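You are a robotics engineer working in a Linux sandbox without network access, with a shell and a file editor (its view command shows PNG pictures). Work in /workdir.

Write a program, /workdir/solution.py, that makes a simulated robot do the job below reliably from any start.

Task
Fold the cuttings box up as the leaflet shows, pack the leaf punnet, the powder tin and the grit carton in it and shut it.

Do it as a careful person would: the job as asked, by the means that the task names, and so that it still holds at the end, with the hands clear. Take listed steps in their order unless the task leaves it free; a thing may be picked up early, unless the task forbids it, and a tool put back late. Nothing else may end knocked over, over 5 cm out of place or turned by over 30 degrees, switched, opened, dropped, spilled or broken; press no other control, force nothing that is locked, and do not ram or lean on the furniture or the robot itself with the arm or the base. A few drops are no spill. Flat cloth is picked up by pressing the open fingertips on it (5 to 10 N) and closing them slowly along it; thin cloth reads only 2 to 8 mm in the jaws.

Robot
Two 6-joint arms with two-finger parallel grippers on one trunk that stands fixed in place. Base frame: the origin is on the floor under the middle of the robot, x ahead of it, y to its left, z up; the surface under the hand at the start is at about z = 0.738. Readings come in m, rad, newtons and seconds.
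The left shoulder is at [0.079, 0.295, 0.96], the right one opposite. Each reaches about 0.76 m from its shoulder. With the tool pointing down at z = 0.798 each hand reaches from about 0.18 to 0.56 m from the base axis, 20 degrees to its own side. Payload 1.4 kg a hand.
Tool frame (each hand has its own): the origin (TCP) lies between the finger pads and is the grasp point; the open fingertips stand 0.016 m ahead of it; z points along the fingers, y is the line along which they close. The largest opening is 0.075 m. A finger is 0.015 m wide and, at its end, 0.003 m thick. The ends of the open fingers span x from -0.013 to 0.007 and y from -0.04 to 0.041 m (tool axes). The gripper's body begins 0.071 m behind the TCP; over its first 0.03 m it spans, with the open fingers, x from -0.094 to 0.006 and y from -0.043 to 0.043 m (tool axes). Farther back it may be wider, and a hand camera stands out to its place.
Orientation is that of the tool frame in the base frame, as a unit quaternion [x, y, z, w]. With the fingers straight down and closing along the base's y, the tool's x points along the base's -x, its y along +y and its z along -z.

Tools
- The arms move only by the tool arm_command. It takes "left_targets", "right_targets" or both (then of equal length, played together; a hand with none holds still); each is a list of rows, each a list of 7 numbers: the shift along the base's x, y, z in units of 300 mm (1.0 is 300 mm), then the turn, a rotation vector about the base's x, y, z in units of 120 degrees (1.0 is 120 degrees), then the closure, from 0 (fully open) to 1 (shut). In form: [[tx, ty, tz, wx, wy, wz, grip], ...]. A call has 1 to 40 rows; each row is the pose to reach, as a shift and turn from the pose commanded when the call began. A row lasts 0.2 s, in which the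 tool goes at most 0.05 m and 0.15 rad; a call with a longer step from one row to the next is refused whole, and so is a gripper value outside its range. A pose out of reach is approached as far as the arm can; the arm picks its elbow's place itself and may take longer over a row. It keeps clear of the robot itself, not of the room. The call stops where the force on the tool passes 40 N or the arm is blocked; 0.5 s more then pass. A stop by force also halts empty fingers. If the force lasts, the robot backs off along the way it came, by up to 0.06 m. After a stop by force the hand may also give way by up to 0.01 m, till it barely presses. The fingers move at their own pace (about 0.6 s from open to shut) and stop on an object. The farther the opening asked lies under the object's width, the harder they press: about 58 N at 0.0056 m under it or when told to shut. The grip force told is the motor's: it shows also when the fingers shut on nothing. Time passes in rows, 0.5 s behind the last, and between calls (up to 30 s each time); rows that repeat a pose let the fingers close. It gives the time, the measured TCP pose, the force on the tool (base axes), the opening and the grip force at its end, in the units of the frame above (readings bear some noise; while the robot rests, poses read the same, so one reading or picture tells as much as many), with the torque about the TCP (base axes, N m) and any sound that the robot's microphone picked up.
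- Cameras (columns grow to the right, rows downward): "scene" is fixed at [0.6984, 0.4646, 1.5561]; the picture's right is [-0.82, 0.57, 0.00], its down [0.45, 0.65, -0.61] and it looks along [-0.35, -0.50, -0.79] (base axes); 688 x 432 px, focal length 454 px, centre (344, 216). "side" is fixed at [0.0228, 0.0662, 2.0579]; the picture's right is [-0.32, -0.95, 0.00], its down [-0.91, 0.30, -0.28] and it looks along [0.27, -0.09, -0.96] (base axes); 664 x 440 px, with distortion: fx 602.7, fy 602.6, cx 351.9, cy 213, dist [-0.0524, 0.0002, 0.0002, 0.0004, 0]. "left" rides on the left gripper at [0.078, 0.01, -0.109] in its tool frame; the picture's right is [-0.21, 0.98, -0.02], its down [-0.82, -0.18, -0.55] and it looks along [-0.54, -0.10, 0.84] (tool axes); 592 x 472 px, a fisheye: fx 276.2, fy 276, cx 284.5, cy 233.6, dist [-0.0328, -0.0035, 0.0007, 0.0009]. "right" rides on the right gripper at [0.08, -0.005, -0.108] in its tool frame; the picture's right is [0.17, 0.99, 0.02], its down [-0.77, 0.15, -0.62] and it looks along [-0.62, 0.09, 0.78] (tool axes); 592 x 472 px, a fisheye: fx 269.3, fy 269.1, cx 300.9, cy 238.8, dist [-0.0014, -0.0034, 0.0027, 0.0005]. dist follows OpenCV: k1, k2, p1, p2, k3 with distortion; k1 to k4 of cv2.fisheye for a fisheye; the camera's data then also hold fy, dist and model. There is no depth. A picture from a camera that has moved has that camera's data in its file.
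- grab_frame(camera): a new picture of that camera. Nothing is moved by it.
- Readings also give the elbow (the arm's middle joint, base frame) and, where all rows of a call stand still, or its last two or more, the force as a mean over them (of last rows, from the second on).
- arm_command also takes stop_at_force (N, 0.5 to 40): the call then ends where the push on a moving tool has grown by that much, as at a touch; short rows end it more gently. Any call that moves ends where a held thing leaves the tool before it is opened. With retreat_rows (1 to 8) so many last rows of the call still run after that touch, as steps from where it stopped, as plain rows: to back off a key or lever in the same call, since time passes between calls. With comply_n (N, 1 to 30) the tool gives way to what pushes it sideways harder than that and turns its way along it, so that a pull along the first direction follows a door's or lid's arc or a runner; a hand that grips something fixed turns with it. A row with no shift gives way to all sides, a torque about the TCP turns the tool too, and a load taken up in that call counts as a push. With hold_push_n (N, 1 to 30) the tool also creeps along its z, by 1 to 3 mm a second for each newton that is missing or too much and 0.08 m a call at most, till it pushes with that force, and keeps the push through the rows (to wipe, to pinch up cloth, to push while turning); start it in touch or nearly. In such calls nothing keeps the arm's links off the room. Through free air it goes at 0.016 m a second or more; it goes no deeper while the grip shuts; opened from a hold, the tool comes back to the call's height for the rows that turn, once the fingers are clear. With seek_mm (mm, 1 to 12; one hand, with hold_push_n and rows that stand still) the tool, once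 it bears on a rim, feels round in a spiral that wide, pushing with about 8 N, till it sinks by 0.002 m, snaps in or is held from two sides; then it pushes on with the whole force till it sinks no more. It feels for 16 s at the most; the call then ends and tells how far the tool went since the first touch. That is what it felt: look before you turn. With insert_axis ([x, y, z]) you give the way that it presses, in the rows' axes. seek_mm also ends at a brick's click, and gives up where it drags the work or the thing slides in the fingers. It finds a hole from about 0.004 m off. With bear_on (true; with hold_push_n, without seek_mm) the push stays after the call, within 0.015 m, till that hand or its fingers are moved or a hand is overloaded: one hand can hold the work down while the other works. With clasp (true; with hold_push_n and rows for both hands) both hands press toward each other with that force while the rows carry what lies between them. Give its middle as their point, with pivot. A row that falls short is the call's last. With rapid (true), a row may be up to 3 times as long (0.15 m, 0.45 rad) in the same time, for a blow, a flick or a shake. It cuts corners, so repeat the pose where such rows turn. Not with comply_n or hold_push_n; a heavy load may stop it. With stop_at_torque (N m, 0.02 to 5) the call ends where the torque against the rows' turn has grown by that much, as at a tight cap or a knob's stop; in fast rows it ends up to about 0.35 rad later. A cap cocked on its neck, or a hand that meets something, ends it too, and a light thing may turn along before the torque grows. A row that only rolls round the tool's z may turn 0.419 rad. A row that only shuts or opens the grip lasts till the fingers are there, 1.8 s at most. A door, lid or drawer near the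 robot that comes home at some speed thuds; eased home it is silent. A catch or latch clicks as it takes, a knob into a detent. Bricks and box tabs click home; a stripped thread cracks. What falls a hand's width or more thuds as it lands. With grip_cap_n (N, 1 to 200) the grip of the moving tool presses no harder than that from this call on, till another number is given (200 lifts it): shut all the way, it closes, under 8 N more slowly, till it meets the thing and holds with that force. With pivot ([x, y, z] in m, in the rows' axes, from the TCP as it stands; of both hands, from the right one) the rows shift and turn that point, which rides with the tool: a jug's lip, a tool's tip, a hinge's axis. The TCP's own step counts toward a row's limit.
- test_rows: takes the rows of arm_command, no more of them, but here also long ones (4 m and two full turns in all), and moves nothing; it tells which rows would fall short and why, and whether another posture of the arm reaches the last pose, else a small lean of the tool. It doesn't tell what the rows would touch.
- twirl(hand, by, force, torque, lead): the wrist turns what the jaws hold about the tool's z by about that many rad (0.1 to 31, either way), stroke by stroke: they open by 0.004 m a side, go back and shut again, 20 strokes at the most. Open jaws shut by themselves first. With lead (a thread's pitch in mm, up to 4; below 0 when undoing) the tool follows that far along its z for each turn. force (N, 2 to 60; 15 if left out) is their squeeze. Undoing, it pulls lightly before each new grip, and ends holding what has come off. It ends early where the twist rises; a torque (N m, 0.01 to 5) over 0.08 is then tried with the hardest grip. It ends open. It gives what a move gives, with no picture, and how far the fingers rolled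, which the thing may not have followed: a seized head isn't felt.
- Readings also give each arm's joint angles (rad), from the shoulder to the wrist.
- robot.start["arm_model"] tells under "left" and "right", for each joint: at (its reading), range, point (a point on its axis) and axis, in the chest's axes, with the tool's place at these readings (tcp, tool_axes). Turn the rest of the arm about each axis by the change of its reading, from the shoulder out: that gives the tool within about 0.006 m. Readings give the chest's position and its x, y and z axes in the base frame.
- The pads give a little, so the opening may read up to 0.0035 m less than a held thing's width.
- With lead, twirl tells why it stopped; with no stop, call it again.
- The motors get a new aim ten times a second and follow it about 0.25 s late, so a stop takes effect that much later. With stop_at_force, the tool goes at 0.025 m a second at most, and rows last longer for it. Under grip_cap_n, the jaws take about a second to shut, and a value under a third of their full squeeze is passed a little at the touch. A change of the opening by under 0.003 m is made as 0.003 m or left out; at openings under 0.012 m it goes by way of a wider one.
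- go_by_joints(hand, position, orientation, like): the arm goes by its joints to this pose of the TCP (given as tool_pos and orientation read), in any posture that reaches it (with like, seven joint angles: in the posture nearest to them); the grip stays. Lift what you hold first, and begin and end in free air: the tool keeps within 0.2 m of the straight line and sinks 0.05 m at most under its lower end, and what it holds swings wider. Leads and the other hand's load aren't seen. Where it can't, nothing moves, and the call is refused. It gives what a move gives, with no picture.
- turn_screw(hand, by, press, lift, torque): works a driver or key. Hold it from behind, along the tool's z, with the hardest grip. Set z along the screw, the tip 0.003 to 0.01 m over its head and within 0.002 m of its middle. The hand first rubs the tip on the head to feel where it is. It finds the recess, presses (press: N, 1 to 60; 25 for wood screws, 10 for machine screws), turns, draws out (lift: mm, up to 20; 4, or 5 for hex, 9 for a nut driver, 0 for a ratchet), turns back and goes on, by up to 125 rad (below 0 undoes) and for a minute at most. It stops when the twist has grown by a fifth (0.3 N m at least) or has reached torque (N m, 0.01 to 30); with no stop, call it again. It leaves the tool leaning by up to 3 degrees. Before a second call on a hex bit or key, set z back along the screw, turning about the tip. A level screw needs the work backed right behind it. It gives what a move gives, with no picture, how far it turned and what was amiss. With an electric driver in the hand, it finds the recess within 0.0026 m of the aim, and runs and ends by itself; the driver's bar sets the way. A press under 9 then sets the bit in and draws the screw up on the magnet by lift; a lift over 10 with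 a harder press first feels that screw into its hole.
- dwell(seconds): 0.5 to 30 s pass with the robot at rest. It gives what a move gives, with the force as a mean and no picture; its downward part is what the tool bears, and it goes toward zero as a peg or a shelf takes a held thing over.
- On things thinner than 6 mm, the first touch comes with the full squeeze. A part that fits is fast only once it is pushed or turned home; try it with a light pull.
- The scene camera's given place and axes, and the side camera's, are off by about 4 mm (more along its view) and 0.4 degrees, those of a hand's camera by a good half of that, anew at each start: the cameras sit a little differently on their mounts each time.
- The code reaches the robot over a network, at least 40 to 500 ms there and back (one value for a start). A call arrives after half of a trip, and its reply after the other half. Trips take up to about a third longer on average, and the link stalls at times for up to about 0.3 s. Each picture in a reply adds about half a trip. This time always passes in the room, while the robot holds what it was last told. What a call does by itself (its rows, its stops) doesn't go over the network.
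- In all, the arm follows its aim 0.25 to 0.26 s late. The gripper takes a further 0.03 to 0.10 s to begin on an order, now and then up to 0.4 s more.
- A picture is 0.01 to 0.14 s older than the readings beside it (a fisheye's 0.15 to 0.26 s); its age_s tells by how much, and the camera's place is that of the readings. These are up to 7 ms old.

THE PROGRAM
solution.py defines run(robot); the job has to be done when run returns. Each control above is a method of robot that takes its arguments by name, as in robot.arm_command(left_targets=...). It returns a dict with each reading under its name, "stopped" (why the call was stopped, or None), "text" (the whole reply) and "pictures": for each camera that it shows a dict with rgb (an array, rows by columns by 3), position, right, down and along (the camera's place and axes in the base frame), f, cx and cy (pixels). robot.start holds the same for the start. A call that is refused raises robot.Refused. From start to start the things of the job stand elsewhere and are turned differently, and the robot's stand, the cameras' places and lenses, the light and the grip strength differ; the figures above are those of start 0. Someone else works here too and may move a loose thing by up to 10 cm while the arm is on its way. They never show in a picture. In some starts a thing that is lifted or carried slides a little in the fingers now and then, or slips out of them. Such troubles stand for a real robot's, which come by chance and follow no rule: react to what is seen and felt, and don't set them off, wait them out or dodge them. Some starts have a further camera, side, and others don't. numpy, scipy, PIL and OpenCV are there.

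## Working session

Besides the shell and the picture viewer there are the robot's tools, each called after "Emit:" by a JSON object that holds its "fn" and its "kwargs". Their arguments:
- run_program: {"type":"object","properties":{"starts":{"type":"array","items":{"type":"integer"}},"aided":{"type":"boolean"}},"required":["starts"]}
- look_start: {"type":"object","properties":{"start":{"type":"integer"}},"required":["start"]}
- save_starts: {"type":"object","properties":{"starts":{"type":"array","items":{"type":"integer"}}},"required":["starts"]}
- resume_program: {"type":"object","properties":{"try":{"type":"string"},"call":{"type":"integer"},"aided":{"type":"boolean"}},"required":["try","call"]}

Start 0 reads:
clock: 0.0
left_tool_pos: [0.3341, 0.2145, 0.9904]
left_orientation: [-0.003, 1.0, 0.001, 0.005]
left_contact_force: [-0.8, -0.1, 1.0]
left_ft_torque: [0.0, -0.05, 0.0]
left_width: 0.075
left_grasp_force: 0.1
left_joint angles: [0.265, 0.211, 0.0, 1.548, 1.374, 1.576, 0.269]
left_elbow: [0.1328, 0.2799, 1.2179]
right_tool_pos: [0.3231, -0.0836, 0.9484]
right_orientation: [-0.002, 1.0, -0.002, 0.001]
right_contact_force: [-0.3, -0.4, -0.5]
right_ft_torque: [0.03, -0.03, 0.0]
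right_width: 0.075
right_grasp_force: 0.1
right_joint angles: [0.614, 0.405, 0.0, 1.459, 1.278, 1.574, 0.613]
right_elbow: [0.1608, -0.2281, 1.2027]
chest position: [0.0, -0.0, 0.96]
chest axes: [[1.0, 0.0005, 0.0], [-0.0005, 1.0, 0.0], [0.0, 0.0, 1.0]]
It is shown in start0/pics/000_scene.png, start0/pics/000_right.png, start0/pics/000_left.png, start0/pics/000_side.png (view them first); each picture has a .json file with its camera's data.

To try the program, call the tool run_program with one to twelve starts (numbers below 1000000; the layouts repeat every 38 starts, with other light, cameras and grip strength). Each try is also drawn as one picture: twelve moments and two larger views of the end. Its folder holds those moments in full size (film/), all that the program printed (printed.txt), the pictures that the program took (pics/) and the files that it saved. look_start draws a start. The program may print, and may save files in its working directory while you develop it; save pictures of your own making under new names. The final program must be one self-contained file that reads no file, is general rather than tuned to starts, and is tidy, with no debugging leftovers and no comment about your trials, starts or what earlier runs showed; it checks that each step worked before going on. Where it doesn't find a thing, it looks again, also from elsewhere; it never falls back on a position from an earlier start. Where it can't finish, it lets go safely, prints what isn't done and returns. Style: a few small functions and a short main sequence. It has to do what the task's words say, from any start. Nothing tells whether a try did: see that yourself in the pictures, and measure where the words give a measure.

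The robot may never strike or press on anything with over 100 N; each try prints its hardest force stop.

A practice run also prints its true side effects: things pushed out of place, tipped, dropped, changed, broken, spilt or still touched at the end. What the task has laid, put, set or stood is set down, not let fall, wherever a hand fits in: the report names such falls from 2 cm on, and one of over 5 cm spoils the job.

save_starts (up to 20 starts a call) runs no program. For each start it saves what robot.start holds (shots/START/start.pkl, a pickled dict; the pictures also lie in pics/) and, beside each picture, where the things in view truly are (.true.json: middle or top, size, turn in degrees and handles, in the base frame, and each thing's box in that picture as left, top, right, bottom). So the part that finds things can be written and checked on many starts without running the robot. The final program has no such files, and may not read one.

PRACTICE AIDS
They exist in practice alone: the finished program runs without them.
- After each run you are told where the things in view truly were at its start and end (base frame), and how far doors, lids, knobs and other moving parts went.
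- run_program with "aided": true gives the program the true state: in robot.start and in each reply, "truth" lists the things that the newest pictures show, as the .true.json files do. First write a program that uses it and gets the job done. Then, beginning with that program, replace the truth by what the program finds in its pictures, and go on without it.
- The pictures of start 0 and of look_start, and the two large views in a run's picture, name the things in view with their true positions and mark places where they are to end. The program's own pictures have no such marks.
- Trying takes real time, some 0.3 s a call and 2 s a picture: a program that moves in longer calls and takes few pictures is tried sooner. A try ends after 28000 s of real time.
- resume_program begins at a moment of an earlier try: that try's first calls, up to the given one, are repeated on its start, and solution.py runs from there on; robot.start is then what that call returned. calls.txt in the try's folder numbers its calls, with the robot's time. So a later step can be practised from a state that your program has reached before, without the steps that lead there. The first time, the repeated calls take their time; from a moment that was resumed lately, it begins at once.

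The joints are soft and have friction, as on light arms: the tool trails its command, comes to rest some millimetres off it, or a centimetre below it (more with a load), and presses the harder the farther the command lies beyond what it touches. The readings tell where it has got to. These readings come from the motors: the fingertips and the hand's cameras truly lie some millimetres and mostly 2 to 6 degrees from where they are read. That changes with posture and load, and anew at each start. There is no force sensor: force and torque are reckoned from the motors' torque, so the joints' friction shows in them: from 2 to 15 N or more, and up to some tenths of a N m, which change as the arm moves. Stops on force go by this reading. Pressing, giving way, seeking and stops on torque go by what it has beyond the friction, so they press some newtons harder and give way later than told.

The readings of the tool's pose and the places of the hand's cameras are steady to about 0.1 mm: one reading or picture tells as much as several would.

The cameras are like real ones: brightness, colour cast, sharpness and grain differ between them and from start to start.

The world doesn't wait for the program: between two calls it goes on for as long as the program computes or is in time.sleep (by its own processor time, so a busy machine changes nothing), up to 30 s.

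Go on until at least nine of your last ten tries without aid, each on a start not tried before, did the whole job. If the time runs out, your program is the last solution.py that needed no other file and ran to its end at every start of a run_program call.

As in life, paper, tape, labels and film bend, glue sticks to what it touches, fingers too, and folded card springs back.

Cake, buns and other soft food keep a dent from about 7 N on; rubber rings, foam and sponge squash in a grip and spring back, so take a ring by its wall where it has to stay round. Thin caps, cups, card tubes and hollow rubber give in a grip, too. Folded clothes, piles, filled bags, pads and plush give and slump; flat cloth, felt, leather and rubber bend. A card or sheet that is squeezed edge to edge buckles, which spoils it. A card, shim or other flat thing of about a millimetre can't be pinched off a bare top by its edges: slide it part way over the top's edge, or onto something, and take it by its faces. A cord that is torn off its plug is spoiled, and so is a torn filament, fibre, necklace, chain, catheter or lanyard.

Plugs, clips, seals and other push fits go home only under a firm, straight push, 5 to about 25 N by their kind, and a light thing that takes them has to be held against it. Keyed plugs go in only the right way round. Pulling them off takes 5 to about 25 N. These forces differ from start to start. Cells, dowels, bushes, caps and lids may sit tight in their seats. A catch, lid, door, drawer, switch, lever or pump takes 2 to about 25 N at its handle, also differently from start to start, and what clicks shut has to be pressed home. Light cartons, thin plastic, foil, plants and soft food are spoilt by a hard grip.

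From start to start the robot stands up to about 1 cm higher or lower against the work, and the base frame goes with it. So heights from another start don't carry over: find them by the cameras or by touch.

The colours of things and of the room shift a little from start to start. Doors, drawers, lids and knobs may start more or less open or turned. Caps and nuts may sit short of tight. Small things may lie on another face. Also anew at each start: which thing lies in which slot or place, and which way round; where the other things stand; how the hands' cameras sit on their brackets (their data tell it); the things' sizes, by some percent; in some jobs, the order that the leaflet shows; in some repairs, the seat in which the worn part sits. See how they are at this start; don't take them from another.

```bash
cd /workdir && ls -laR . | head -50 && cat start0/pics/*.json | head -150; nproc; free -g
```

```text
.:
total 16
drwxr-xr-x  4 agent agent 4096 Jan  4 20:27 .
drwxr-xr-x 22 root  root  4096 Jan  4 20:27 ..
drwxr-xr-x  2 agent agent 4096 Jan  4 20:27 pics
drwxr-xr-x  3 agent agent 4096 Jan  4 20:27 start0

./pics:
total 8
drwxr-xr-x 2 agent agent 4096 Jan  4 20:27 .
drwxr-xr-x 4 agent agent 4096 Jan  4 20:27 ..

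./start0:
total 12
drwxr-xr-x 3 agent agent 4096 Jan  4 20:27 .
drwxr-xr-x 4 agent agent 4096 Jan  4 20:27 ..
drwxr-xr-x 2 agent agent 4096 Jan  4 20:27 pics

./start0/pics:
total 1548
drwxr-xr-x 2 agent agent   4096 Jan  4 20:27 .
drwxr-xr-x 3 agent agent   4096 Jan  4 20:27 ..
-rw-r--r-- 1 agent agent    276 Jan  1  1970 000_left.json
-rw-r--r-- 1 agent agent 369146 Jan  1  1970 000_left.png
-rw-r--r-- 1 agent agent    277 Jan  1  1970 000_right.json
-rw-r--r-- 1 agent agent 359293 Jan  1  1970 000_right.png
-rw-r--r-- 1 agent agent    196 Jan  1  1970 000_scene.json
-rw-r--r-- 1 agent agent 461074 Jan  1  1970 000_scene.png
-rw-r--r-- 1 agent agent    277 Jan  1  1970 000_side.json
-rw-r--r-- 1 agent agent 361734 Jan  1  1970 000_side.png
{"position": [0.2554, 0.2233, 1.0978], "right": [0.2049, 0.9786, 0.0222], "down": [0.8101, -0.1823, 0.5572], "along": [0.5493, -0.0962, -0.8301], "f": 276.2, "cx": 284.5, "cy": 233.6, "fy": 276.0, "dist": [-0.0328, -0.0035, 0.0007, 0.0009], "model": "fisheye", "age_s": 0.256}{"position": [0.2432, -0.0876, 1.0583], "right": [-0.1714, 0.9849, -0.0224], "down": [0.7655, 0.1475, 0.6263], "along": [0.6202, 0.0903, -0.7793], "f": 269.3, "cx": 300.9, "cy": 238.8, "fy": 269.1, "dist": [-0.0014, -0.0034, 0.0027, 0.0005], "model": "fisheye", "age_s": 0.219}{"position": [0.6984, 0.4646, 1.5561], "right": [-0.8188, 0.5741, 0.0], "down": [0.4539, 0.6473, -0.6124], "along": [-0.3516, -0.5014, -0.7906], "f": 453.7, "cx": 344.0, "cy": 216.0, "age_s": 0.1}{"position": [0.0228, 0.0662, 2.0579], "right": [-0.3161, -0.9487, 0.0], "down": [-0.9096, 0.3031, -0.2841], "along": [0.2695, -0.0898, -0.9588], "f": 602.7, "cx": 351.9, "cy": 213.0, "fy": 602.6, "dist": [-0.0524, 0.0002, 0.0002, 0.0004, 0], "model": "radial", "age_s": 0.108}2
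               total        used        free      shared  buff/cache   available
Mem:               3           0           3           0           0           3
Swap:              0           0           0
```

View /workdir/start0/pics/000_scene.png

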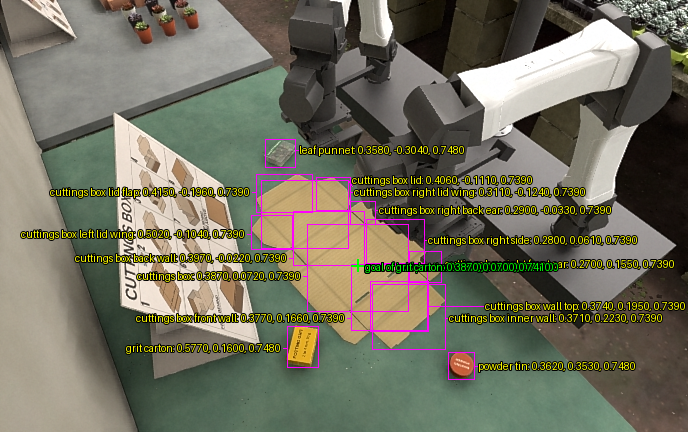

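View /workdir/start0/pics/000_side.png

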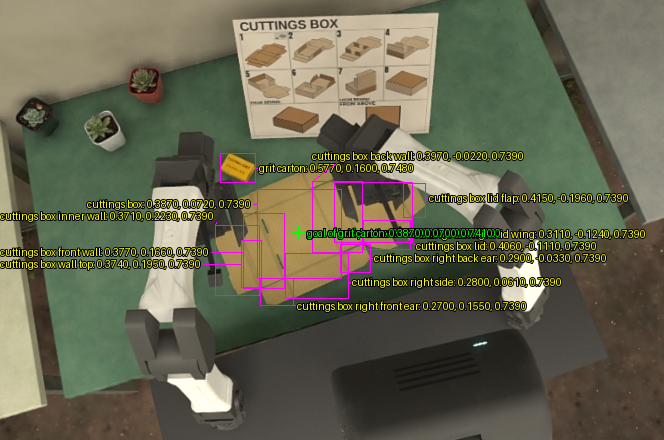

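View /workdir/start0/pics/000_left.png

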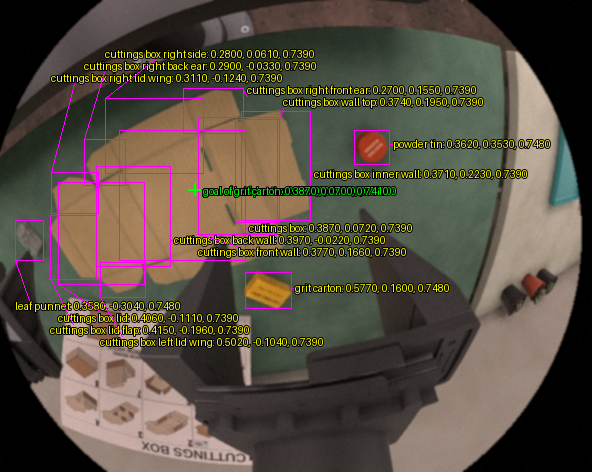

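View /workdir/start0/pics/000_right.png

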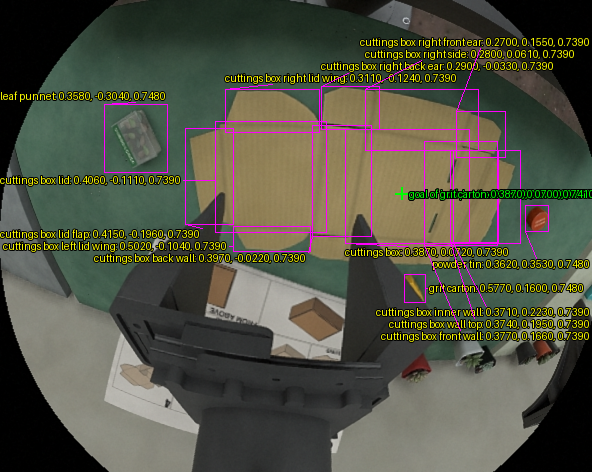

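Emit:
{"fn": "save_starts", "kwargs": {"starts": [0,1,2,3,4,5,6,7,8,9,10,11,12,13,14,15,16,17,18,19]}}

```text
shots/0: start.pkl, pics/000_scene.true.json, pics/000_right.true.json, pics/000_left.true.json, pics/000_side.true.json
shots/1: start.pkl, pics/000_scene.true.json, pics/000_right.true.json, pics/000_left.true.json, pics/000_side.true.json
shots/2: start.pkl, pics/000_scene.true.json, pics/000_right.true.json, pics/000_left.true.json, pics/000_side.true.json
shots/3: start.pkl, pics/000_scene.true.json, pics/000_right.true.json, pics/000_left.true.json, pics/000_side.true.json
shots/4: start.pkl, pics/000_scene.true.json, pics/000_right.true.json, pics/000_left.true.json, pics/000_side.true.json
shots/5: start.pkl, pics/000_scene.true.json, pics/000_right.true.json, pics/000_left.true.json, pics/000_side.true.json
shots/6: start.pkl, pics/000_scene.true.json, pics/000_right.true.json, pics/000_left.true.json, pics/000_side.true.json
shots/7: start.pkl, pics/000_scene.true.json, pics/000_right.true.json, pics/000_left.true.json, pics/000_side.true.json
shots/8: start.pkl, pics/000_scene.true.json, pics/000_right.true.json, pics/000_left.true.json, pics/000_side.true.json
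shots/9: start.pkl, pics/000_scene.true.json, pics/000_right.true.json, pics/000_left.true.json, pics/000_side.true.json
shots/10: start.pkl, pics/000_scene.true.json, pics/000_right.true.json, pics/000_left.true.json, pics/000_side.true.json
shots/11: start.pkl, pics/000_scene.true.json, pics/000_right.true.json, pics/000_left.true.json, pics/000_side.true.json
shots/12: start.pkl, pics/000_scene.true.json, pics/000_right.true.json, pics/000_left.true.json, pics/000_side.true.json
shots/13: start.pkl, pics/000_scene.true.json, pics/000_right.true.json, pics/000_left.true.json, pics/000_side.true.json
shots/14: start.pkl, pics/000_scene.true.json, pics/000_right.true.json, pics/000_left.true.json, pics/000_side.true.json
shots/15: start.pkl, pics/000_scene.true.json, pics/000_right.true.json, pics/000_left.true.json, pics/000_side.true.json
shots/16: start.pkl, pics/000_scene.true.json, pics/000_right.true.json, pics/000_left.true.json, pics/000_side.true.json
shots/17: start.pkl, pics/000_scene.true.json, pics/000_right.true.json, pics/000_left.true.json, pics/000_side.true.json
shots/18: start.pkl, pics/000_scene.true.json, pics/000_right.true.json, pics/000_left.true.json, pics/000_side.true.json
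shots/19: start.pkl, pics/000_scene.true.json, pics/000_right.true.json, pics/000_left.true.json, pics/000_side.true.json
```

```bash
cd /workdir && ls shots/0 shots/0/pics; cat shots/0/pics/000_scene.true.json; python3 -c "
import pickle
d=pickle.load(open('shots/0/start.pkl','rb'))
for k,v in d.items():
    if k=='pictures':
        for c,p in v.items(): print(c,{a:(b if a!='rgb' else b.shape) for a,b in p.items()})
    else: print(k,v)
"; python3 -V; pip list 2>/dev/null
```

```text
shots/0:
pics
start.pkl

shots/0/pics:
000_left.json
000_left.png
000_left.true.json
000_right.json
000_right.png
000_right.true.json
000_scene.json
000_scene.png
000_scene.true.json
000_side.json
000_side.png
000_side.true.json
{"time_s": 0.0, "things": [{"name": "cuttings box", "centre": [0.387, 0.072, 0.739], "size": [0.163, 0.138, 0.003], "yaw": -174.0, "tilt": 0, "foot_top_z": [0.738, 0.741], "box": [307, 224, 408, 311]}, {"name": "leaf punnet", "centre": [0.358, -0.304, 0.748], "size": [0.07, 0.05, 0.02], "yaw": 26.0, "tilt": 0, "foot_top_z": [0.738, 0.758], "box": [265, 139, 295, 167]}, {"name": "cuttings box inside", "top": [0.387, 0.07, 0.741], "size": [0.136, 0.101], "yaw": -174.0}, {"name": "powder tin", "centre": [0.362, 0.353, 0.748], "size": [0.043, 0.043, 0.02], "yaw": -54.0, "tilt": 0, "foot_top_z": [0.738, 0.758], "box": [448, 352, 474, 379]}, {"name": "grit carton", "centre": [0.577, 0.16, 0.748], "size": [0.067, 0.043, 0.021], "yaw": -134.0, "tilt": 0, "foot_top_z": [0.738, 0.759], "box": [287, 326, 318, 367]}, {"name": "cuttings box right lid wing", "centre": [0.311, -0.124, 0.739], "handles": [[0.296, -0.138, 0.739]], "moves": "turns", "axis": [-0.1, 0.99, 0.0], "pivot": [0.329, -0.12, 0.739], "now": 0.0, "shut_open": [90.0, 0.0], "box": [316, 177, 350, 210]}, {"name":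 "cuttings box right back ear", "centre": [0.29, -0.033, 0.739], "handles": [[0.297, -0.054, 0.739]], "moves": "turns", "axis": [-0.99, -0.1, 0.0], "pivot": [0.286, -0.005, 0.739], "now": 0.0, "shut_open": [90.0, 0.0], "box": [350, 201, 375, 224]}, {"name": "cuttings box lid", "centre": [0.406, -0.111, 0.739], "moves": "turns", "axis": [-0.99, -0.1, 0.0], "pivot": [0.399, -0.048, 0.739], "now": -0.0, "shut_open": [90.0, 0.0], "box": [261, 180, 348, 248]}, {"name": "cuttings box back wall", "centre": [0.397, -0.022, 0.739], "moves": "turns", "axis": [-0.99, -0.1, 0.0], "pivot": [0.394, 0.003, 0.739], "now": -0.0, "shut_open": [90.0, 0.0], "box": [293, 211, 364, 265]}, {"name": "cuttings box inner wall", "centre": [0.371, 0.223, 0.739], "handles": [[0.369, 0.24, 0.739]], "moves": "turns", "axis": [0.99, 0.1, 0.0], "pivot": [0.373, 0.198, 0.739], "now": -0.0, "shut_open": [90.0, 0.0], "box": [372, 284, 445, 349]}, {"name": "cuttings box lid flap", "centre": [0.415, -0.196, 0.739], "handles": [[0.416, -0.21, 0.739]], "moves": "turns", "axis": [-0.99, -0.1, 0.0], "pivot": [0.413, -0.175, 0.739], "now": 0.0, "shut_open": [90.0, 0.0], "box": [256, 174, 312, 212]}, {"name": "cuttings box wall top", "centre": [0.374, 0.195, 0.739], "moves": "turns", "axis": [0.99, 0.1, 0.0], "pivot": [0.374, 0.191, 0.739], "now": -0.0, "shut_open": [90.0, 0.0], "box": [370, 281, 428, 331]}, {"name": "cuttings box right side", "centre": [0.28, 0.061, 0.739], "moves": "turns", "axis": [-0.1, 0.99, 0.0], "pivot": [0.306, 0.063, 0.739], "now": -0.0, "shut_open": [90.0, 0.0], "box": [366, 219, 424, 263]}, {"name": "cuttings box front wall", "centre": [0.377, 0.166, 0.739], "moves": "turns", "axis": [0.99, 0.1, 0.0], "pivot": [0.38, 0.141, 0.739], "now": -0.0, "shut_open": [90.0, 0.0], "box": [351, 264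, 427, 330]}, {"name": "cuttings box right front ear", "centre": [0.27, 0.155, 0.739], "handles": [[0.272, 0.178, 0.739]], "moves": "turns", "axis": [0.99, 0.1, 0.0], "pivot": [0.273, 0.126, 0.739], "now": -0.0, "shut_open": [90.0, 0.0], "box": [409, 251, 441, 282]}, {"name": "cuttings box left lid wing", "centre": [0.502, -0.104, 0.739], "handles": [[0.519, -0.115, 0.739]], "moves": "turns", "axis": [0.1, -0.99, 0.0], "pivot": [0.483, -0.103, 0.739], "now": 0.0, "shut_open": [90.0, 0.0], "box": [251, 215, 292, 249]}]}stopped None
text clock: 0.0
left_tool_pos: [0.3341, 0.2145, 0.9904]
left_orientation: [-0.003, 1.0, 0.001, 0.005]
left_contact_force: [-0.8, -0.1, 1.0]
left_ft_torque: [0.0, -0.05, 0.0]
left_width: 0.075
left_grasp_force: 0.1
left_joint angles: [0.265, 0.211, 0.0, 1.548, 1.374, 1.576, 0.269]
left_elbow: [0.1328, 0.2799, 1.2179]
right_tool_pos: [0.3231, -0.0836, 0.9484]
right_orientation: [-0.002, 1.0, -0.002, 0.001]
right_contact_force: [-0.3, -0.4, -0.5]
right_ft_torque: [0.03, -0.03, 0.0]
right_width: 0.075
right_grasp_force: 0.1
right_joint angles: [0.614, 0.405, 0.0, 1.459, 1.278, 1.574, 0.613]
right_elbow: [0.1608, -0.2281, 1.2027]
chest position: [0.0, -0.0, 0.96]
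chest axes: [[1.0, 0.0005, 0.0], [-0.0005, 1.0, 0.0], [0.0, 0.0, 1.0]]
clock 0.0
left_tool_pos [0.3341, 0.2145, 0.9904]
left_orientation [-0.003, 1.0, 0.001, 0.005]
left_contact_force [-0.8, -0.1, 1.0]
left_ft_torque [0.0, -0.05, 0.0]
left_width 0.075
left_grasp_force 0.1
left_joint angles [0.265, 0.211, 0.0, 1.548, 1.374, 1.576, 0.269]
left_elbow [0.1328, 0.2799, 1.2179]
right_tool_pos [0.3231, -0.0836, 0.9484]
right_orientation [-0.002, 1.0, -0.002, 0.001]
right_contact_force [-0.3, -0.4, -0.5]
right_ft_torque [0.03, -0.03, 0.0]
right_width 0.075
right_grasp_force 0.1
right_joint angles [0.614, 0.405, 0.0, 1.459, 1.278, 1.574, 0.613]
right_elbow [0.1608, -0.2281, 1.2027]
chest position [0.0, -0.0, 0.96]
chest axes [[1.0, 0.0005, 0.0], [-0.0005, 1.0, 0.0], [0.0, 0.0, 1.0]]
scene {'position': array([0.6984, 0.4646, 1.5561]), 'right': array([-0.8188,  0.5741,  0.    ]), 'down': array([ 0.4539,  0.6473, -0.6124]), 'along': array([-0.3516, -0.5014, -0.7906]), 'f': 453.7, 'cx': 344.0, 'cy': 216.0, 'age_s': 0.1, 'rgb': (432, 688, 3)}
right {'position': array([ 0.2432, -0.0876,  1.0583]), 'right': array([-0.1714,  0.9849, -0.0224]), 'down': array([0.7655, 0.1475, 0.6263]), 'along': array([ 0.6202,  0.0903, -0.7793]), 'f': 269.3, 'cx': 300.9, 'cy': 238.8, 'fy': 269.1, 'dist': array([-0.0014, -0.0034,  0.0027,  0.0005]), 'model': 'fisheye', 'age_s': 0.219, 'rgb': (472, 592, 3)}
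left {'position': array([0.2554, 0.2233, 1.0978]), 'right': array([0.2049, 0.9786, 0.0222]), 'down': array([ 0.8101, -0.1823,  0.5572]), 'along': array([ 0.5493, -0.0962, -0.8301]), 'f': 276.2, 'cx': 284.5, 'cy': 233.6, 'fy': 276.0, 'dist': array([-0.0328, -0.0035,  0.0007,  0.0009]), 'model': 'fisheye', 'age_s': 0.256, 'rgb': (472, 592, 3)}
side {'position': array([0.0228, 0.0662, 2.0579]), 'right': array([-0.3161, -0.9487,  0.    ]), 'down': array([-0.9096,  0.3031, -0.2841]), 'along': array([ 0.2695, -0.0898, -0.9588]), 'f': 602.7, 'cx': 351.9, 'cy': 213.0, 'fy': 602.6, 'dist': array([-0.0524,  0.0002,  0.0002,  0.0004,  0.    ]), 'model': 'radial', 'age_s': 0.108, 'rgb': (440, 664, 3)}
arm_model {'left': {'at': [0.26494, 0.21101, 0.0, 1.54828, 1.3734, 1.57551, 0.26896], 'range': [[-2.58309, 3.01942], [-1.53589, 2.05949], [0.0, 0.0], [0.03491, 3.05433], [-1.53589, 1.53589], [0.03491, 3.10669], [-2.05949, 2.05949]], 'point': [[0.06, 0.3, -0.0409], [0.0793, 0.2947, 0.0], [0.0793, 0.2947, 0.0], [0.1327, 0.2803, 0.2581], [0.3758, 0.2143, 0.2712], [0.4145, 0.2038, 0.1975], [0.3768, 0.2142, 0.1619]], 'axis': [[0.0, 0.0, -1.0], [0.2618, 0.9651, 0.0], [0.0, 0.0, 0.0], [0.2618, 0.9651, 0.0], [0.2618, 0.9651, 0.0], [0.9651, -0.2618, 0.0089], [-0.0099, -0.0023, 0.9999]], 'slides': [False, False, False, False, False, False, False], 'tcp': [0.3341, 0.2144, 0.0305], 'tool_axes': [[-0.9999, -0.004, -0.0099], [-0.004, 1.0, 0.0022], [0.0099, 0.0023, -0.9999]]}, 'right': {'at': [0.61523, 0.40527, 0.0, 1.45997, 1.27723, 1.57341, 0.61226], 'range': [[-2.58309, 3.01942], [-1.53589, 2.05949], [0.0, 0.0], [0.03491, 3.05433], [-1.53589, 1.53589], [0.03491, 3.10669], [-2.05949, 2.05949]], 'point': [[0.06, -0.3, -0.0409], [0.0763, -0.2884, 0.0], [0.0763, -0.2884, 0.0], [0.1613, -0.2284, 0.2426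], [0.367, -0.083, 0.229], [0.3993, -0.0603, 0.1549], [0.367, -0.0832, 0.1197]], 'axis': [[0.0, 0.0, 1.0], [-0.5771, 0.8167, 0.0], [0.0, 0.0, 0.0], [-0.5771, 0.8167, 0.0], [-0.5771, 0.8167, 0.0], [-0.8167, -0.5771, 0.0008], [0.0009, -0.0026, -1.0]], 'slides': [False, False, False, False, False, False, False], 'tcp': [0.3231, -0.0836, -0.0114], 'tool_axes': [[-1.0, -0.0029, -0.0009], [-0.0029, 1.0, -0.0026], [0.0009, -0.0026, -1.0]]}}
Python 3.13.15
```

Emit:
{"fn": "save_starts", "kwargs": {"starts": [20,21,22,23,24,25,26,27,28,29,30,31,32,33,34,35,36,37]}}

```text
shots/20: start.pkl, pics/000_scene.true.json, pics/000_right.true.json, pics/000_left.true.json, pics/000_side.true.json
shots/21: start.pkl, pics/000_scene.true.json, pics/000_right.true.json, pics/000_left.true.json, pics/000_side.true.json
shots/22: start.pkl, pics/000_scene.true.json, pics/000_right.true.json, pics/000_left.true.json, pics/000_side.true.json
shots/23: start.pkl, pics/000_scene.true.json, pics/000_right.true.json, pics/000_left.true.json, pics/000_side.true.json
shots/24: start.pkl, pics/000_scene.true.json, pics/000_right.true.json, pics/000_left.true.json, pics/000_side.true.json
shots/25: start.pkl, pics/000_scene.true.json, pics/000_right.true.json, pics/000_left.true.json, pics/000_side.true.json
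shots/26: start.pkl, pics/000_scene.true.json, pics/000_right.true.json, pics/000_left.true.json, pics/000_side.true.json
shots/27: start.pkl, pics/000_scene.true.json, pics/000_right.true.json, pics/000_left.true.json, pics/000_side.true.json
shots/28: start.pkl, pics/000_scene.true.json, pics/000_right.true.json, pics/000_left.true.json, pics/000_side.true.json
shots/29: start.pkl, pics/000_scene.true.json, pics/000_right.true.json, pics/000_left.true.json, pics/000_side.true.json
shots/30: start.pkl, pics/000_scene.true.json, pics/000_right.true.json, pics/000_left.true.json, pics/000_side.true.json
shots/31: start.pkl, pics/000_scene.true.json, pics/000_right.true.json, pics/000_left.true.json, pics/000_side.true.json
shots/32: start.pkl, pics/000_scene.true.json, pics/000_right.true.json, pics/000_left.true.json, pics/000_side.true.json
shots/33: start.pkl, pics/000_scene.true.json, pics/000_right.true.json, pics/000_left.true.json, pics/000_side.true.json
shots/34: start.pkl, pics/000_scene.true.json, pics/000_right.true.json, pics/000_left.true.json, pics/000_side.true.json
shots/35: start.pkl, pics/000_scene.true.json, pics/000_right.true.json, pics/000_left.true.json, pics/000_side.true.json
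shots/36: start.pkl, pics/000_scene.true.json, pics/000_right.true.json, pics/000_left.true.json, pics/000_side.true.json
shots/37: start.pkl, pics/000_scene.true.json, pics/000_right.true.json, pics/000_left.true.json, pics/000_side.true.json
```

```bash
cd /workdir && mkdir -p w && cat > w/survey.py <<'E'
import pickle,json,glob,numpy as np
for s in range(38):
    d=pickle.load(open(f'shots/{s}/start.pkl','rb'))
    T={}
    for f in glob.glob(f'shots/{s}/pics/*.true.json'):
        for t in json.load(open(f))['things']: T[t['name']]=t
    b=T['cuttings box']
    print(s,list(d['pictures']),b['centre'],b['size'],b['yaw'],'ins',T.get('cuttings box inside',{}).get('size'))
    for n in ['leaf punnet','powder tin','grit carton']:
        t=T.get(n)
        print('     ',n,t and (t['centre'],t['size'],t['yaw']))
    print('     ',d['pictures']['scene']['position'],d['pictures']['scene']['f'],d['pictures']['scene']['rgb'].shape, [n for n in T if 'cuttings' not in n and n not in ['leaf punnet','powder tin','grit carton']])
E
python3 w/survey.py
python3 -c "
from PIL import Image
im=Image.open('/workdir/shots/0/pics/000_side.png').crop((225,5,450,145)).resize((1350,840),Image.LANCZOS);im.save('/workdir/w/a.png')"; python3 -c "import cv2,scipy,numpy;print(cv2.__version__,scipy.__version__,numpy.__version__)"; python3 -c "import mujoco"; python3 -c "import matplotlib"; which gcc g++
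```

```text
0 ['scene', 'right', 'left', 'side'] [0.387, 0.072, 0.739] [0.163, 0.138, 0.003] -174.0 ins [0.136, 0.101]
      leaf punnet ([0.358, -0.304, 0.748], [0.07, 0.05, 0.02], 26.0)
      powder tin ([0.362, 0.353, 0.748], [0.043, 0.043, 0.02], -54.0)
      grit carton ([0.577, 0.16, 0.748], [0.067, 0.043, 0.021], -134.0)
      [0.6984 0.4646 1.5561] 453.7 (432, 688, 3) []
1 ['scene', 'right', 'left', 'side'] [0.394, 0.023, 0.733] [0.163, 0.138, 0.003] -130.0 ins [0.136, 0.101]
      leaf punnet ([0.388, -0.397, 0.742], [0.066, 0.047, 0.02], -150.0)
      powder tin ([0.367, 0.263, 0.742], [0.042, 0.042, 0.02], 33.0)
      grit carton ([0.551, 0.258, 0.742], [0.066, 0.043, 0.02], 21.0)
      [0.4738 0.8918 1.8771] 593.5 (432, 688, 3) []
2 ['scene', 'right', 'left', 'side'] [0.414, -0.091, 0.732] [0.163, 0.138, 0.003] -57.0 ins [0.136, 0.101]
      leaf punnet ([0.474, 0.241, 0.74], [0.072, 0.051, 0.021], 112.0)
      powder tin ([0.38, 0.263, 0.74], [0.042, 0.042, 0.02], 13.0)
      grit carton ([0.421, -0.516, 0.741], [0.07, 0.045, 0.021], 40.0)
      [0.1992 0.4807 1.6988] 567.1 (432, 688, 3) []
3 ['scene', 'right', 'left', 'side'] [0.425, 0.027, 0.732] [0.163, 0.138, 0.003] 157.0 ins [0.136, 0.101]
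      leaf punnet ([0.406, 0.365, 0.741], [0.069, 0.049, 0.021], -32.0)
      powder tin ([0.548, -0.212, 0.742], [0.046, 0.046, 0.023], 143.0)
      grit carton ([0.521, 0.317, 0.74], [0.063, 0.04, 0.019], -74.0)
      [ 0.0888 -0.8833  1.5979] 593.5 (432, 688, 3) []
4 ['scene', 'right', 'left', 'side'] [0.369, 0.09, 0.74] [0.163, 0.138, 0.003] 178.0 ins [0.136, 0.101]
      leaf punnet ([0.374, 0.349, 0.749], [0.069, 0.05, 0.022], 15.0)
      powder tin ([0.333, -0.247, 0.748], [0.045, 0.045, 0.019], -42.0)
      grit carton ([0.557, 0.344, 0.749], [0.06, 0.039, 0.021], -32.0)
      [0.7713 0.7009 1.8686] 593.5 (432, 688, 3) []
5 ['scene', 'right', 'left', 'side'] [0.537, -0.178, 0.742] [0.163, 0.138, 0.003] -14.0 ins [0.136, 0.101]
      leaf punnet ([0.364, 0.309, 0.75], [0.066, 0.047, 0.02], 116.0)
      powder tin ([0.331, 0.052, 0.751], [0.044, 0.044, 0.022], 49.0)
      grit carton ([0.335, -0.541, 0.75], [0.063, 0.041, 0.02], -157.0)
      [-0.5714 -1.0874  1.9811] 593.5 (432, 688, 3) []
6 ['scene', 'right', 'left', 'side'] [0.446, 0.064, 0.742] [0.163, 0.138, 0.003] -160.0 ins [0.136, 0.101]
      leaf punnet ([0.477, -0.359, 0.751], [0.066, 0.047, 0.02], 150.0)
      powder tin ([0.249, 0.113, 0.752], [0.046, 0.046, 0.021], -6.0)
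      grit carton ([0.369, 0.353, 0.751], [0.066, 0.043, 0.02], 33.0)
      [ 0.2903 -0.7469  1.3956] 507.6 (432, 688, 3) []
7 ['scene', 'right', 'left', 'side'] [0.383, 0.15, 0.747] [0.163, 0.138, 0.003] 169.0 ins [0.136, 0.101]
      leaf punnet ([0.347, -0.322, 0.756], [0.074, 0.053, 0.021], -81.0)
      powder tin ([0.571, 0.216, 0.756], [0.044, 0.044, 0.02], 157.0)
      grit carton ([0.463, 0.423, 0.755], [0.062, 0.04, 0.019], 41.0)
      [ 0.2926 -0.7237  1.4739] 435.5 (432, 688, 3) []
8 ['scene', 'right', 'left', 'side'] [0.362, 0.004, 0.738] [0.163, 0.138, 0.003] 9.0 ins [0.136, 0.101]
      leaf punnet ([0.302, 0.389, 0.747], [0.069, 0.049, 0.021], -18.0)
      powder tin ([0.399, -0.397, 0.747], [0.048, 0.048, 0.022], -16.0)
      grit carton ([0.509, 0.319, 0.746], [0.063, 0.041, 0.019], 33.0)
      [ 0.2838 -0.7243  1.4867] 415.9 (432, 688, 3) []
9 ['scene', 'right', 'left', 'side'] [0.539, 0.112, 0.744] [0.163, 0.138, 0.003] 147.0 ins [0.136, 0.101]
      leaf punnet ([0.339, 0.463, 0.754], [0.067, 0.048, 0.023], -127.0)
      powder tin ([0.331, 0.269, 0.753], [0.043, 0.043, 0.021], 98.0)
      grit carton ([0.481, -0.313, 0.753], [0.066, 0.043, 0.021], -136.0)
      [0.129  0.7394 1.5573] 483.9 (432, 688, 3) []
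10 ['scene', 'right', 'left', 'side'] [0.455, -0.203, 0.743] [0.163, 0.138, 0.003] 10.0 ins [0.136, 0.101]
      leaf punnet ([0.256, -0.413, 0.752], [0.072, 0.052, 0.021], 107.0)
      powder tin ([0.298, 0.167, 0.752], [0.046, 0.046, 0.022], -37.0)
      grit carton ([0.36, 0.279, 0.752], [0.064, 0.041, 0.021], -58.0)
      [ 0.7179 -0.488   1.6594] 439.3 (432, 688, 3) []
11 ['scene', 'right', 'left', 'side'] [0.497, -0.12, 0.736] [0.163, 0.138, 0.003] 163.0 ins [0.136, 0.101]
      leaf punnet ([0.357, 0.035, 0.746], [0.068, 0.048, 0.022], -129.0)
      powder tin ([0.464, 0.127, 0.745], [0.047, 0.047, 0.021], -6.0)
      grit carton ([0.603, 0.185, 0.746], [0.068, 0.044, 0.021], 140.0)
      [0.0536 0.4659 1.6397] 593.5 (432, 688, 3) []
12 ['scene', 'right', 'left', 'side'] [0.449, -0.017, 0.749] [0.163, 0.138, 0.003] 148.0 ins [0.136, 0.101]
      leaf punnet ([0.531, -0.375, 0.758], [0.073, 0.052, 0.021], 35.0)
      powder tin ([0.619, 0.249, 0.758], [0.048, 0.048, 0.022], -87.0)
      grit carton ([0.414, 0.256, 0.757], [0.063, 0.041, 0.02], 51.0)
      [ 0.0412 -1.0556  1.5164] 593.5 (432, 688, 3) []
13 ['scene', 'right', 'left', 'side'] [0.338, -0.03, 0.74] [0.163, 0.138, 0.003] -21.0 ins [0.136, 0.101]
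      leaf punnet ([0.398, 0.367, 0.749], [0.075, 0.053, 0.022], -147.0)
      powder tin ([0.429, -0.346, 0.749], [0.048, 0.048, 0.021], -6.0)
      grit carton ([0.302, 0.319, 0.748], [0.069, 0.044, 0.02], 33.0)
      [0.0826 0.6609 1.4533] 537.7 (432, 688, 3) []
14 ['scene', 'right', 'left', 'side'] [0.362, -0.158, 0.75] [0.163, 0.138, 0.003] 14.0 ins [0.136, 0.101]
      leaf punnet ([0.399, -0.479, 0.759], [0.075, 0.054, 0.02], 40.0)
      powder tin ([0.406, 0.285, 0.759], [0.042, 0.042, 0.02], 124.0)
      grit carton ([0.322, 0.224, 0.759], [0.061, 0.039, 0.021], -56.0)
      [ 0.1657 -0.8567  1.3843] 535.4 (432, 688, 3) []
15 ['scene', 'right', 'left', 'side'] [0.361, 0.087, 0.743] [0.163, 0.138, 0.003] -138.0 ins [0.136, 0.101]
      leaf punnet ([0.497, 0.335, 0.752], [0.069, 0.05, 0.022], -55.0)
      powder tin ([0.243, 0.312, 0.752], [0.044, 0.044, 0.021], -100.0)
      grit carton ([0.257, -0.317, 0.752], [0.066, 0.042, 0.021], -122.0)
      [-0.0729 -1.0206  1.5798] 593.5 (432, 688, 3) []
16 ['scene', 'right', 'left', 'side'] [0.516, 0.021, 0.742] [0.163, 0.138, 0.003] 3.0 ins [0.136, 0.101]
      leaf punnet ([0.304, 0.102, 0.751], [0.076, 0.054, 0.02], -129.0)
      powder tin ([0.34, 0.348, 0.752], [0.045, 0.045, 0.023], 99.0)
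      grit carton ([0.554, -0.247, 0.751], [0.066, 0.042, 0.02], -18.0)
      [ 0.3791 -0.7089  1.3818] 570.8 (432, 688, 3) []
17 ['scene', 'right', 'left', 'side'] [0.337, -0.099, 0.733] [0.163, 0.138, 0.003] -164.0 ins [0.136, 0.101]
      leaf punnet ([0.288, -0.455, 0.742], [0.073, 0.052, 0.021], 151.0)
      powder tin ([0.504, 0.053, 0.743], [0.049, 0.049, 0.022], 82.0)
      grit carton ([0.343, 0.187, 0.742], [0.064, 0.041, 0.021], 107.0)
      [-0.0179 -0.7118  1.4853] 524.9 (432, 688, 3) []
18 ['scene', 'right', 'left', 'side'] [0.481, 0.057, 0.747] [0.163, 0.138, 0.003] -5.0 ins [0.136, 0.101]
      leaf punnet ([0.347, 0.43, 0.756], [0.066, 0.047, 0.021], 33.0)
      powder tin ([0.271, 0.351, 0.756], [0.043, 0.043, 0.02], 20.0)
      grit carton ([0.366, -0.223, 0.756], [0.065, 0.042, 0.021], -40.0)
      [0.1602 0.8744 1.3795] 553.4 (432, 688, 3) []
19 ['scene', 'right', 'left', 'side'] [0.524, -0.127, 0.743] [0.163, 0.138, 0.003] 13.0 ins [0.136, 0.101]
      leaf punnet ([0.335, 0.209, 0.753], [0.072, 0.051, 0.021], 118.0)
      powder tin ([0.44, -0.354, 0.753], [0.045, 0.045, 0.021], -37.0)
      grit carton ([0.527, 0.324, 0.752], [0.064, 0.041, 0.02], 102.0)
      [ 0.1525 -0.7342  1.3708] 524.7 (432, 688, 3) []
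20 ['scene', 'right', 'left', 'side'] [0.437, -0.011, 0.75] [0.163, 0.138, 0.003] -21.0 ins [0.136, 0.101]
      leaf punnet ([0.422, -0.291, 0.76], [0.065, 0.047, 0.022], -7.0)
      powder tin ([0.39, 0.407, 0.759], [0.047, 0.047, 0.022], -155.0)
      grit carton ([0.601, 0.291, 0.758], [0.064, 0.041, 0.019], -93.0)
      [-0.0601 -0.359   1.6972] 593.5 (432, 688, 3) []
21 ['scene', 'right', 'left', 'side'] [0.402, 0.113, 0.732] [0.163, 0.138, 0.003] 7.0 ins [0.136, 0.101]
      leaf punnet ([0.273, -0.068, 0.741], [0.067, 0.048, 0.022], 101.0)
      powder tin ([0.227, 0.279, 0.741], [0.044, 0.044, 0.021], -155.0)
      grit carton ([0.29, -0.22, 0.74], [0.067, 0.043, 0.019], 4.0)
      [0.2693 0.6759 1.4986] 593.5 (432, 688, 3) []
22 ['scene', 'right', 'left', 'side'] [0.454, -0.093, 0.75] [0.163, 0.138, 0.003] -175.0 ins [0.136, 0.101]
      leaf punnet ([0.393, 0.226, 0.76], [0.073, 0.052, 0.022], -90.0)
      powder tin ([0.298, 0.106, 0.76], [0.045, 0.045, 0.022], 160.0)
      grit carton ([0.305, -0.398, 0.759], [0.062, 0.04, 0.021], -39.0)
      [-0.1073 -1.0531  1.5007] 593.5 (432, 688, 3) []
23 ['scene', 'right', 'left', 'side'] [0.337, 0.042, 0.733] [0.163, 0.138, 0.003] -179.0 ins [0.136, 0.101]
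      leaf punnet ([0.285, 0.298, 0.742], [0.065, 0.047, 0.02], -20.0)
      powder tin ([0.382, 0.264, 0.743], [0.048, 0.048, 0.022], 85.0)
      grit carton ([0.371, -0.407, 0.742], [0.062, 0.04, 0.02], 44.0)
      [ 0.0747 -0.7654  1.4092] 485.9 (432, 688, 3) []
24 ['scene', 'right', 'left', 'side'] [0.343, 0.126, 0.75] [0.163, 0.138, 0.003] -159.0 ins [0.136, 0.101]
      leaf punnet ([0.354, -0.332, 0.758], [0.068, 0.049, 0.02], 149.0)
      powder tin ([0.538, 0.185, 0.76], [0.044, 0.044, 0.023], 165.0)
      grit carton ([0.333, 0.38, 0.759], [0.064, 0.041, 0.021], -117.0)
      [ 0.7139 -0.4296  1.6459] 491.2 (432, 688, 3) []
25 ['scene', 'right', 'left', 'side'] [0.385, 0.037, 0.735] [0.163, 0.138, 0.003] -148.0 ins [0.136, 0.101]
      leaf punnet ([0.57, 0.343, 0.743], [0.068, 0.049, 0.02], 46.0)
      powder tin ([0.525, -0.33, 0.743], [0.045, 0.045, 0.02], 88.0)
      grit carton ([0.387, 0.297, 0.743], [0.061, 0.04, 0.02], -169.0)
      [ 0.5781 -0.6118  1.5222] 430.5 (432, 688, 3) []
26 ['scene', 'right', 'left', 'side'] [0.518, -0.207, 0.739] [0.163, 0.138, 0.003] 5.0 ins [0.136, 0.101]
      leaf punnet ([0.462, -0.489, 0.747], [0.066, 0.047, 0.021], -137.0)
      powder tin ([0.611, 0.247, 0.748], [0.046, 0.046, 0.022], -114.0)
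      grit carton ([0.502, 0.27, 0.747], [0.066, 0.043, 0.02], -45.0)
      [ 0.395  -0.9507  1.3929] 506.9 (432, 688, 3) []
27 ['scene', 'right', 'left', 'side'] [0.321, -0.008, 0.733] [0.163, 0.138, 0.003] -163.0 ins [0.136, 0.101]
      leaf punnet ([0.338, -0.347, 0.742], [0.072, 0.051, 0.021], 163.0)
      powder tin ([0.397, 0.24, 0.741], [0.043, 0.043, 0.02], 141.0)
      grit carton ([0.302, 0.209, 0.74], [0.065, 0.042, 0.018], -145.0)
      [-0.0807  0.3152  1.5547] 494.3 (432, 688, 3) []
28 ['scene', 'right', 'left', 'side'] [0.471, 0.107, 0.737] [0.163, 0.138, 0.003] 167.0 ins [0.136, 0.101]
      leaf punnet ([0.379, 0.304, 0.746], [0.065, 0.047, 0.021], 21.0)
      powder tin ([0.552, 0.447, 0.746], [0.043, 0.043, 0.021], 114.0)
      grit carton ([0.455, -0.226, 0.745], [0.07, 0.045, 0.019], 27.0)
      [-0.2526  1.6876  2.1557] 593.5 (432, 688, 3) []
29 ['scene', 'right', 'left', 'side'] [0.404, 0.09, 0.732] [0.163, 0.138, 0.003] 118.0 ins [0.136, 0.101]
      leaf punnet ([0.314, 0.231, 0.741], [0.066, 0.047, 0.022], -163.0)
      powder tin ([0.439, 0.278, 0.74], [0.049, 0.049, 0.02], -8.0)
      grit carton ([0.398, -0.414, 0.741], [0.07, 0.045, 0.02], 55.0)
      [ 0.194  -0.8529  1.3667] 491.5 (432, 688, 3) []
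30 ['scene', 'right', 'left', 'side'] [0.472, -0.025, 0.736] [0.163, 0.138, 0.003] 105.0 ins [0.136, 0.101]
      leaf punnet ([0.271, -0.468, 0.745], [0.075, 0.053, 0.021], -178.0)
      powder tin ([0.406, 0.31, 0.745], [0.044, 0.044, 0.021], 136.0)
      grit carton ([0.316, 0.231, 0.745], [0.067, 0.043, 0.021], 78.0)
      [ 0.7239 -0.6674  1.537 ] 481.8 (432, 688, 3) []
31 ['scene', 'right', 'left', 'side'] [0.483, 0.041, 0.747] [0.163, 0.138, 0.003] 7.0 ins [0.136, 0.101]
      leaf punnet ([0.474, 0.398, 0.756], [0.065, 0.046, 0.02], 26.0)
      powder tin ([0.534, -0.423, 0.757], [0.045, 0.045, 0.023], 126.0)
      grit carton ([0.329, 0.396, 0.755], [0.066, 0.043, 0.02], -179.0)
      [-0.0044  0.7356  1.3928] 572.4 (432, 688, 3) []
32 ['scene', 'right', 'left', 'side'] [0.285, 0.034, 0.739] [0.163, 0.138, 0.003] 148.0 ins [0.136, 0.101]
      leaf punnet ([0.252, -0.388, 0.748], [0.068, 0.049, 0.021], 0.0)
      powder tin ([0.539, 0.268, 0.748], [0.044, 0.044, 0.021], 77.0)
      grit carton ([0.495, 0.092, 0.748], [0.069, 0.044, 0.02], 156.0)
      [ 0.0484 -0.7277  1.4779] 486.0 (432, 688, 3) []
33 ['scene', 'right', 'left', 'side'] [0.477, -0.219, 0.748] [0.163, 0.138, 0.003] -31.0 ins [0.136, 0.101]
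      leaf punnet ([0.479, 0.185, 0.757], [0.067, 0.048, 0.02], 150.0)
      powder tin ([0.319, -0.499, 0.757], [0.048, 0.048, 0.021], 99.0)
      grit carton ([0.372, 0.317, 0.757], [0.067, 0.043, 0.021], 125.0)
      [-0.1899 -1.3457  1.9622] 593.5 (432, 688, 3) []
34 ['scene', 'right', 'left', 'side'] [0.487, 0.015, 0.734] [0.163, 0.138, 0.003] 173.0 ins [0.136, 0.101]
      leaf punnet ([0.446, -0.424, 0.743], [0.074, 0.053, 0.022], 23.0)
      powder tin ([0.548, 0.298, 0.742], [0.046, 0.046, 0.02], -131.0)
      grit carton ([0.482, 0.395, 0.743], [0.066, 0.043, 0.021], 149.0)
      [-0.0618 -0.8354  1.7681] 593.5 (432, 688, 3) []
35 ['scene', 'right', 'left', 'side'] [0.521, -0.132, 0.74] [0.163, 0.138, 0.003] 30.0 ins [0.136, 0.101]
      leaf punnet ([0.52, -0.411, 0.749], [0.069, 0.049, 0.021], -152.0)
      powder tin ([0.295, 0.063, 0.749], [0.046, 0.046, 0.021], -131.0)
      grit carton ([0.36, 0.26, 0.748], [0.069, 0.045, 0.019], 63.0)
      [0.717  0.3592 1.6476] 488.1 (432, 688, 3) []
36 ['scene', 'right', 'left', 'side'] [0.45, -0.024, 0.751] [0.163, 0.138, 0.003] 43.0 ins [0.136, 0.101]
      leaf punnet ([0.434, 0.347, 0.76], [0.073, 0.052, 0.02], 147.0)
      powder tin ([0.311, -0.272, 0.76], [0.043, 0.043, 0.021], 28.0)
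      grit carton ([0.362, 0.253, 0.759], [0.07, 0.045, 0.019], -13.0)
      [ 0.1595 -0.6211  1.391 ] 507.5 (432, 688, 3) []
37 ['scene', 'right', 'left', 'side'] [0.396, -0.005, 0.744] [0.163, 0.138, 0.003] 141.0 ins [0.136, 0.101]
      leaf punnet ([0.262, 0.27, 0.753], [0.069, 0.049, 0.021], -132.0)
      powder tin ([0.412, -0.409, 0.753], [0.043, 0.043, 0.022], -28.0)
      grit carton ([0.451, 0.334, 0.752], [0.063, 0.041, 0.019], -150.0)
      [0.6854 0.498  1.572 ] 528.9 (432, 688, 3) []
4.12.0 1.16.1 2.3.5Traceback (most recent call last):
  File "<string>", line 1, in <module>
    import matplotlib
ModuleNotFoundError: No module named 'matplotlib'
which: no gcc in (/usr/local/sbin:/usr/local/bin:/usr/sbin:/usr/bin:/sbin:/bin)
which: no g++ in (/usr/local/sbin:/usr/local/bin:/usr/sbin:/usr/bin:/sbin:/bin)
```

View /workdir/w/a.png

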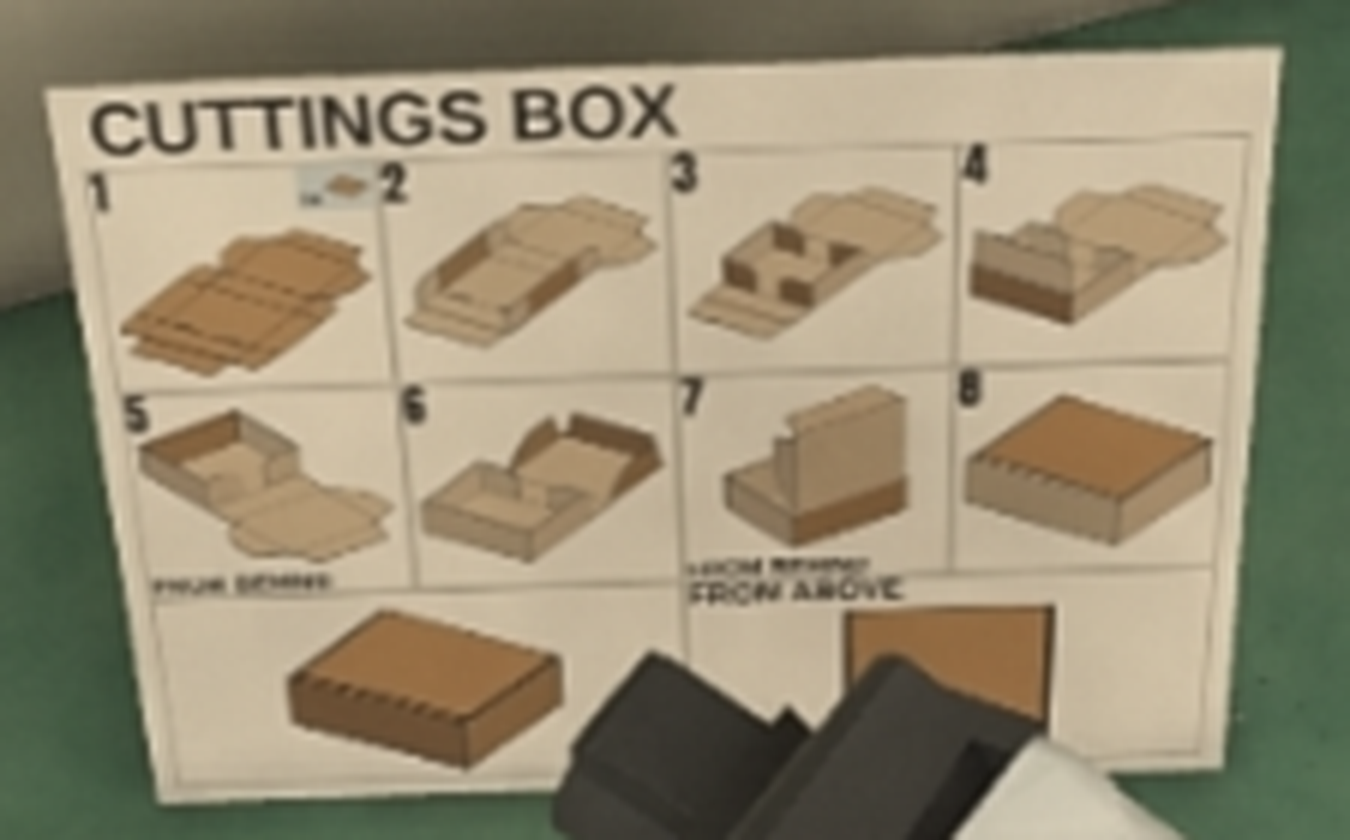

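```bash
cd /workdir && cat > w/mont.py <<'E'
import sys,cv2,numpy as np
def mont(files,out,cols=3,scale=1.0,labels=None):
    ims=[cv2.imread(f) if isinstance(f,str) else f for f in files]
    ims=[cv2.resize(i,None,fx=scale,fy=scale,interpolation=cv2.INTER_AREA if scale<1 else cv2.INTER_CUBIC) for i in ims]
    h=max(i.shape[0] for i in ims);w=max(i.shape[1] for i in ims)
    rows=(len(ims)+cols-1)//cols
    M=np.zeros((rows*h,cols*w,3),np.uint8)
    for k,i in enumerate(ims):
        r,c=divmod(k,cols);M[r*h:r*h+i.shape[0],c*w:c*w+i.shape[1]]=i
        if labels: cv2.putText(M,str(labels[k]),(c*w+4,r*h+18),0,0.6,(0,255,255),2)
    cv2.imwrite(out,M)
if __name__=='__main__':
    mont(sys.argv[4:],sys.argv[1],int(sys.argv[2]),float(sys.argv[3]),[f.split('/')[-1] for f in sys.argv[4:]])
E
python3 -c "
import sys;sys.path.insert(0,'w')
from mont import mont
mont([f'shots/{s}/pics/000_side.png' for s in range(12)],'w/a.png',4,0.72,list(range(12)))
mont([f'shots/{s}/pics/000_scene.png' for s in range(12)],'w/b.png',4,0.72,list(range(12)))
"
```

```text
(no output)
```

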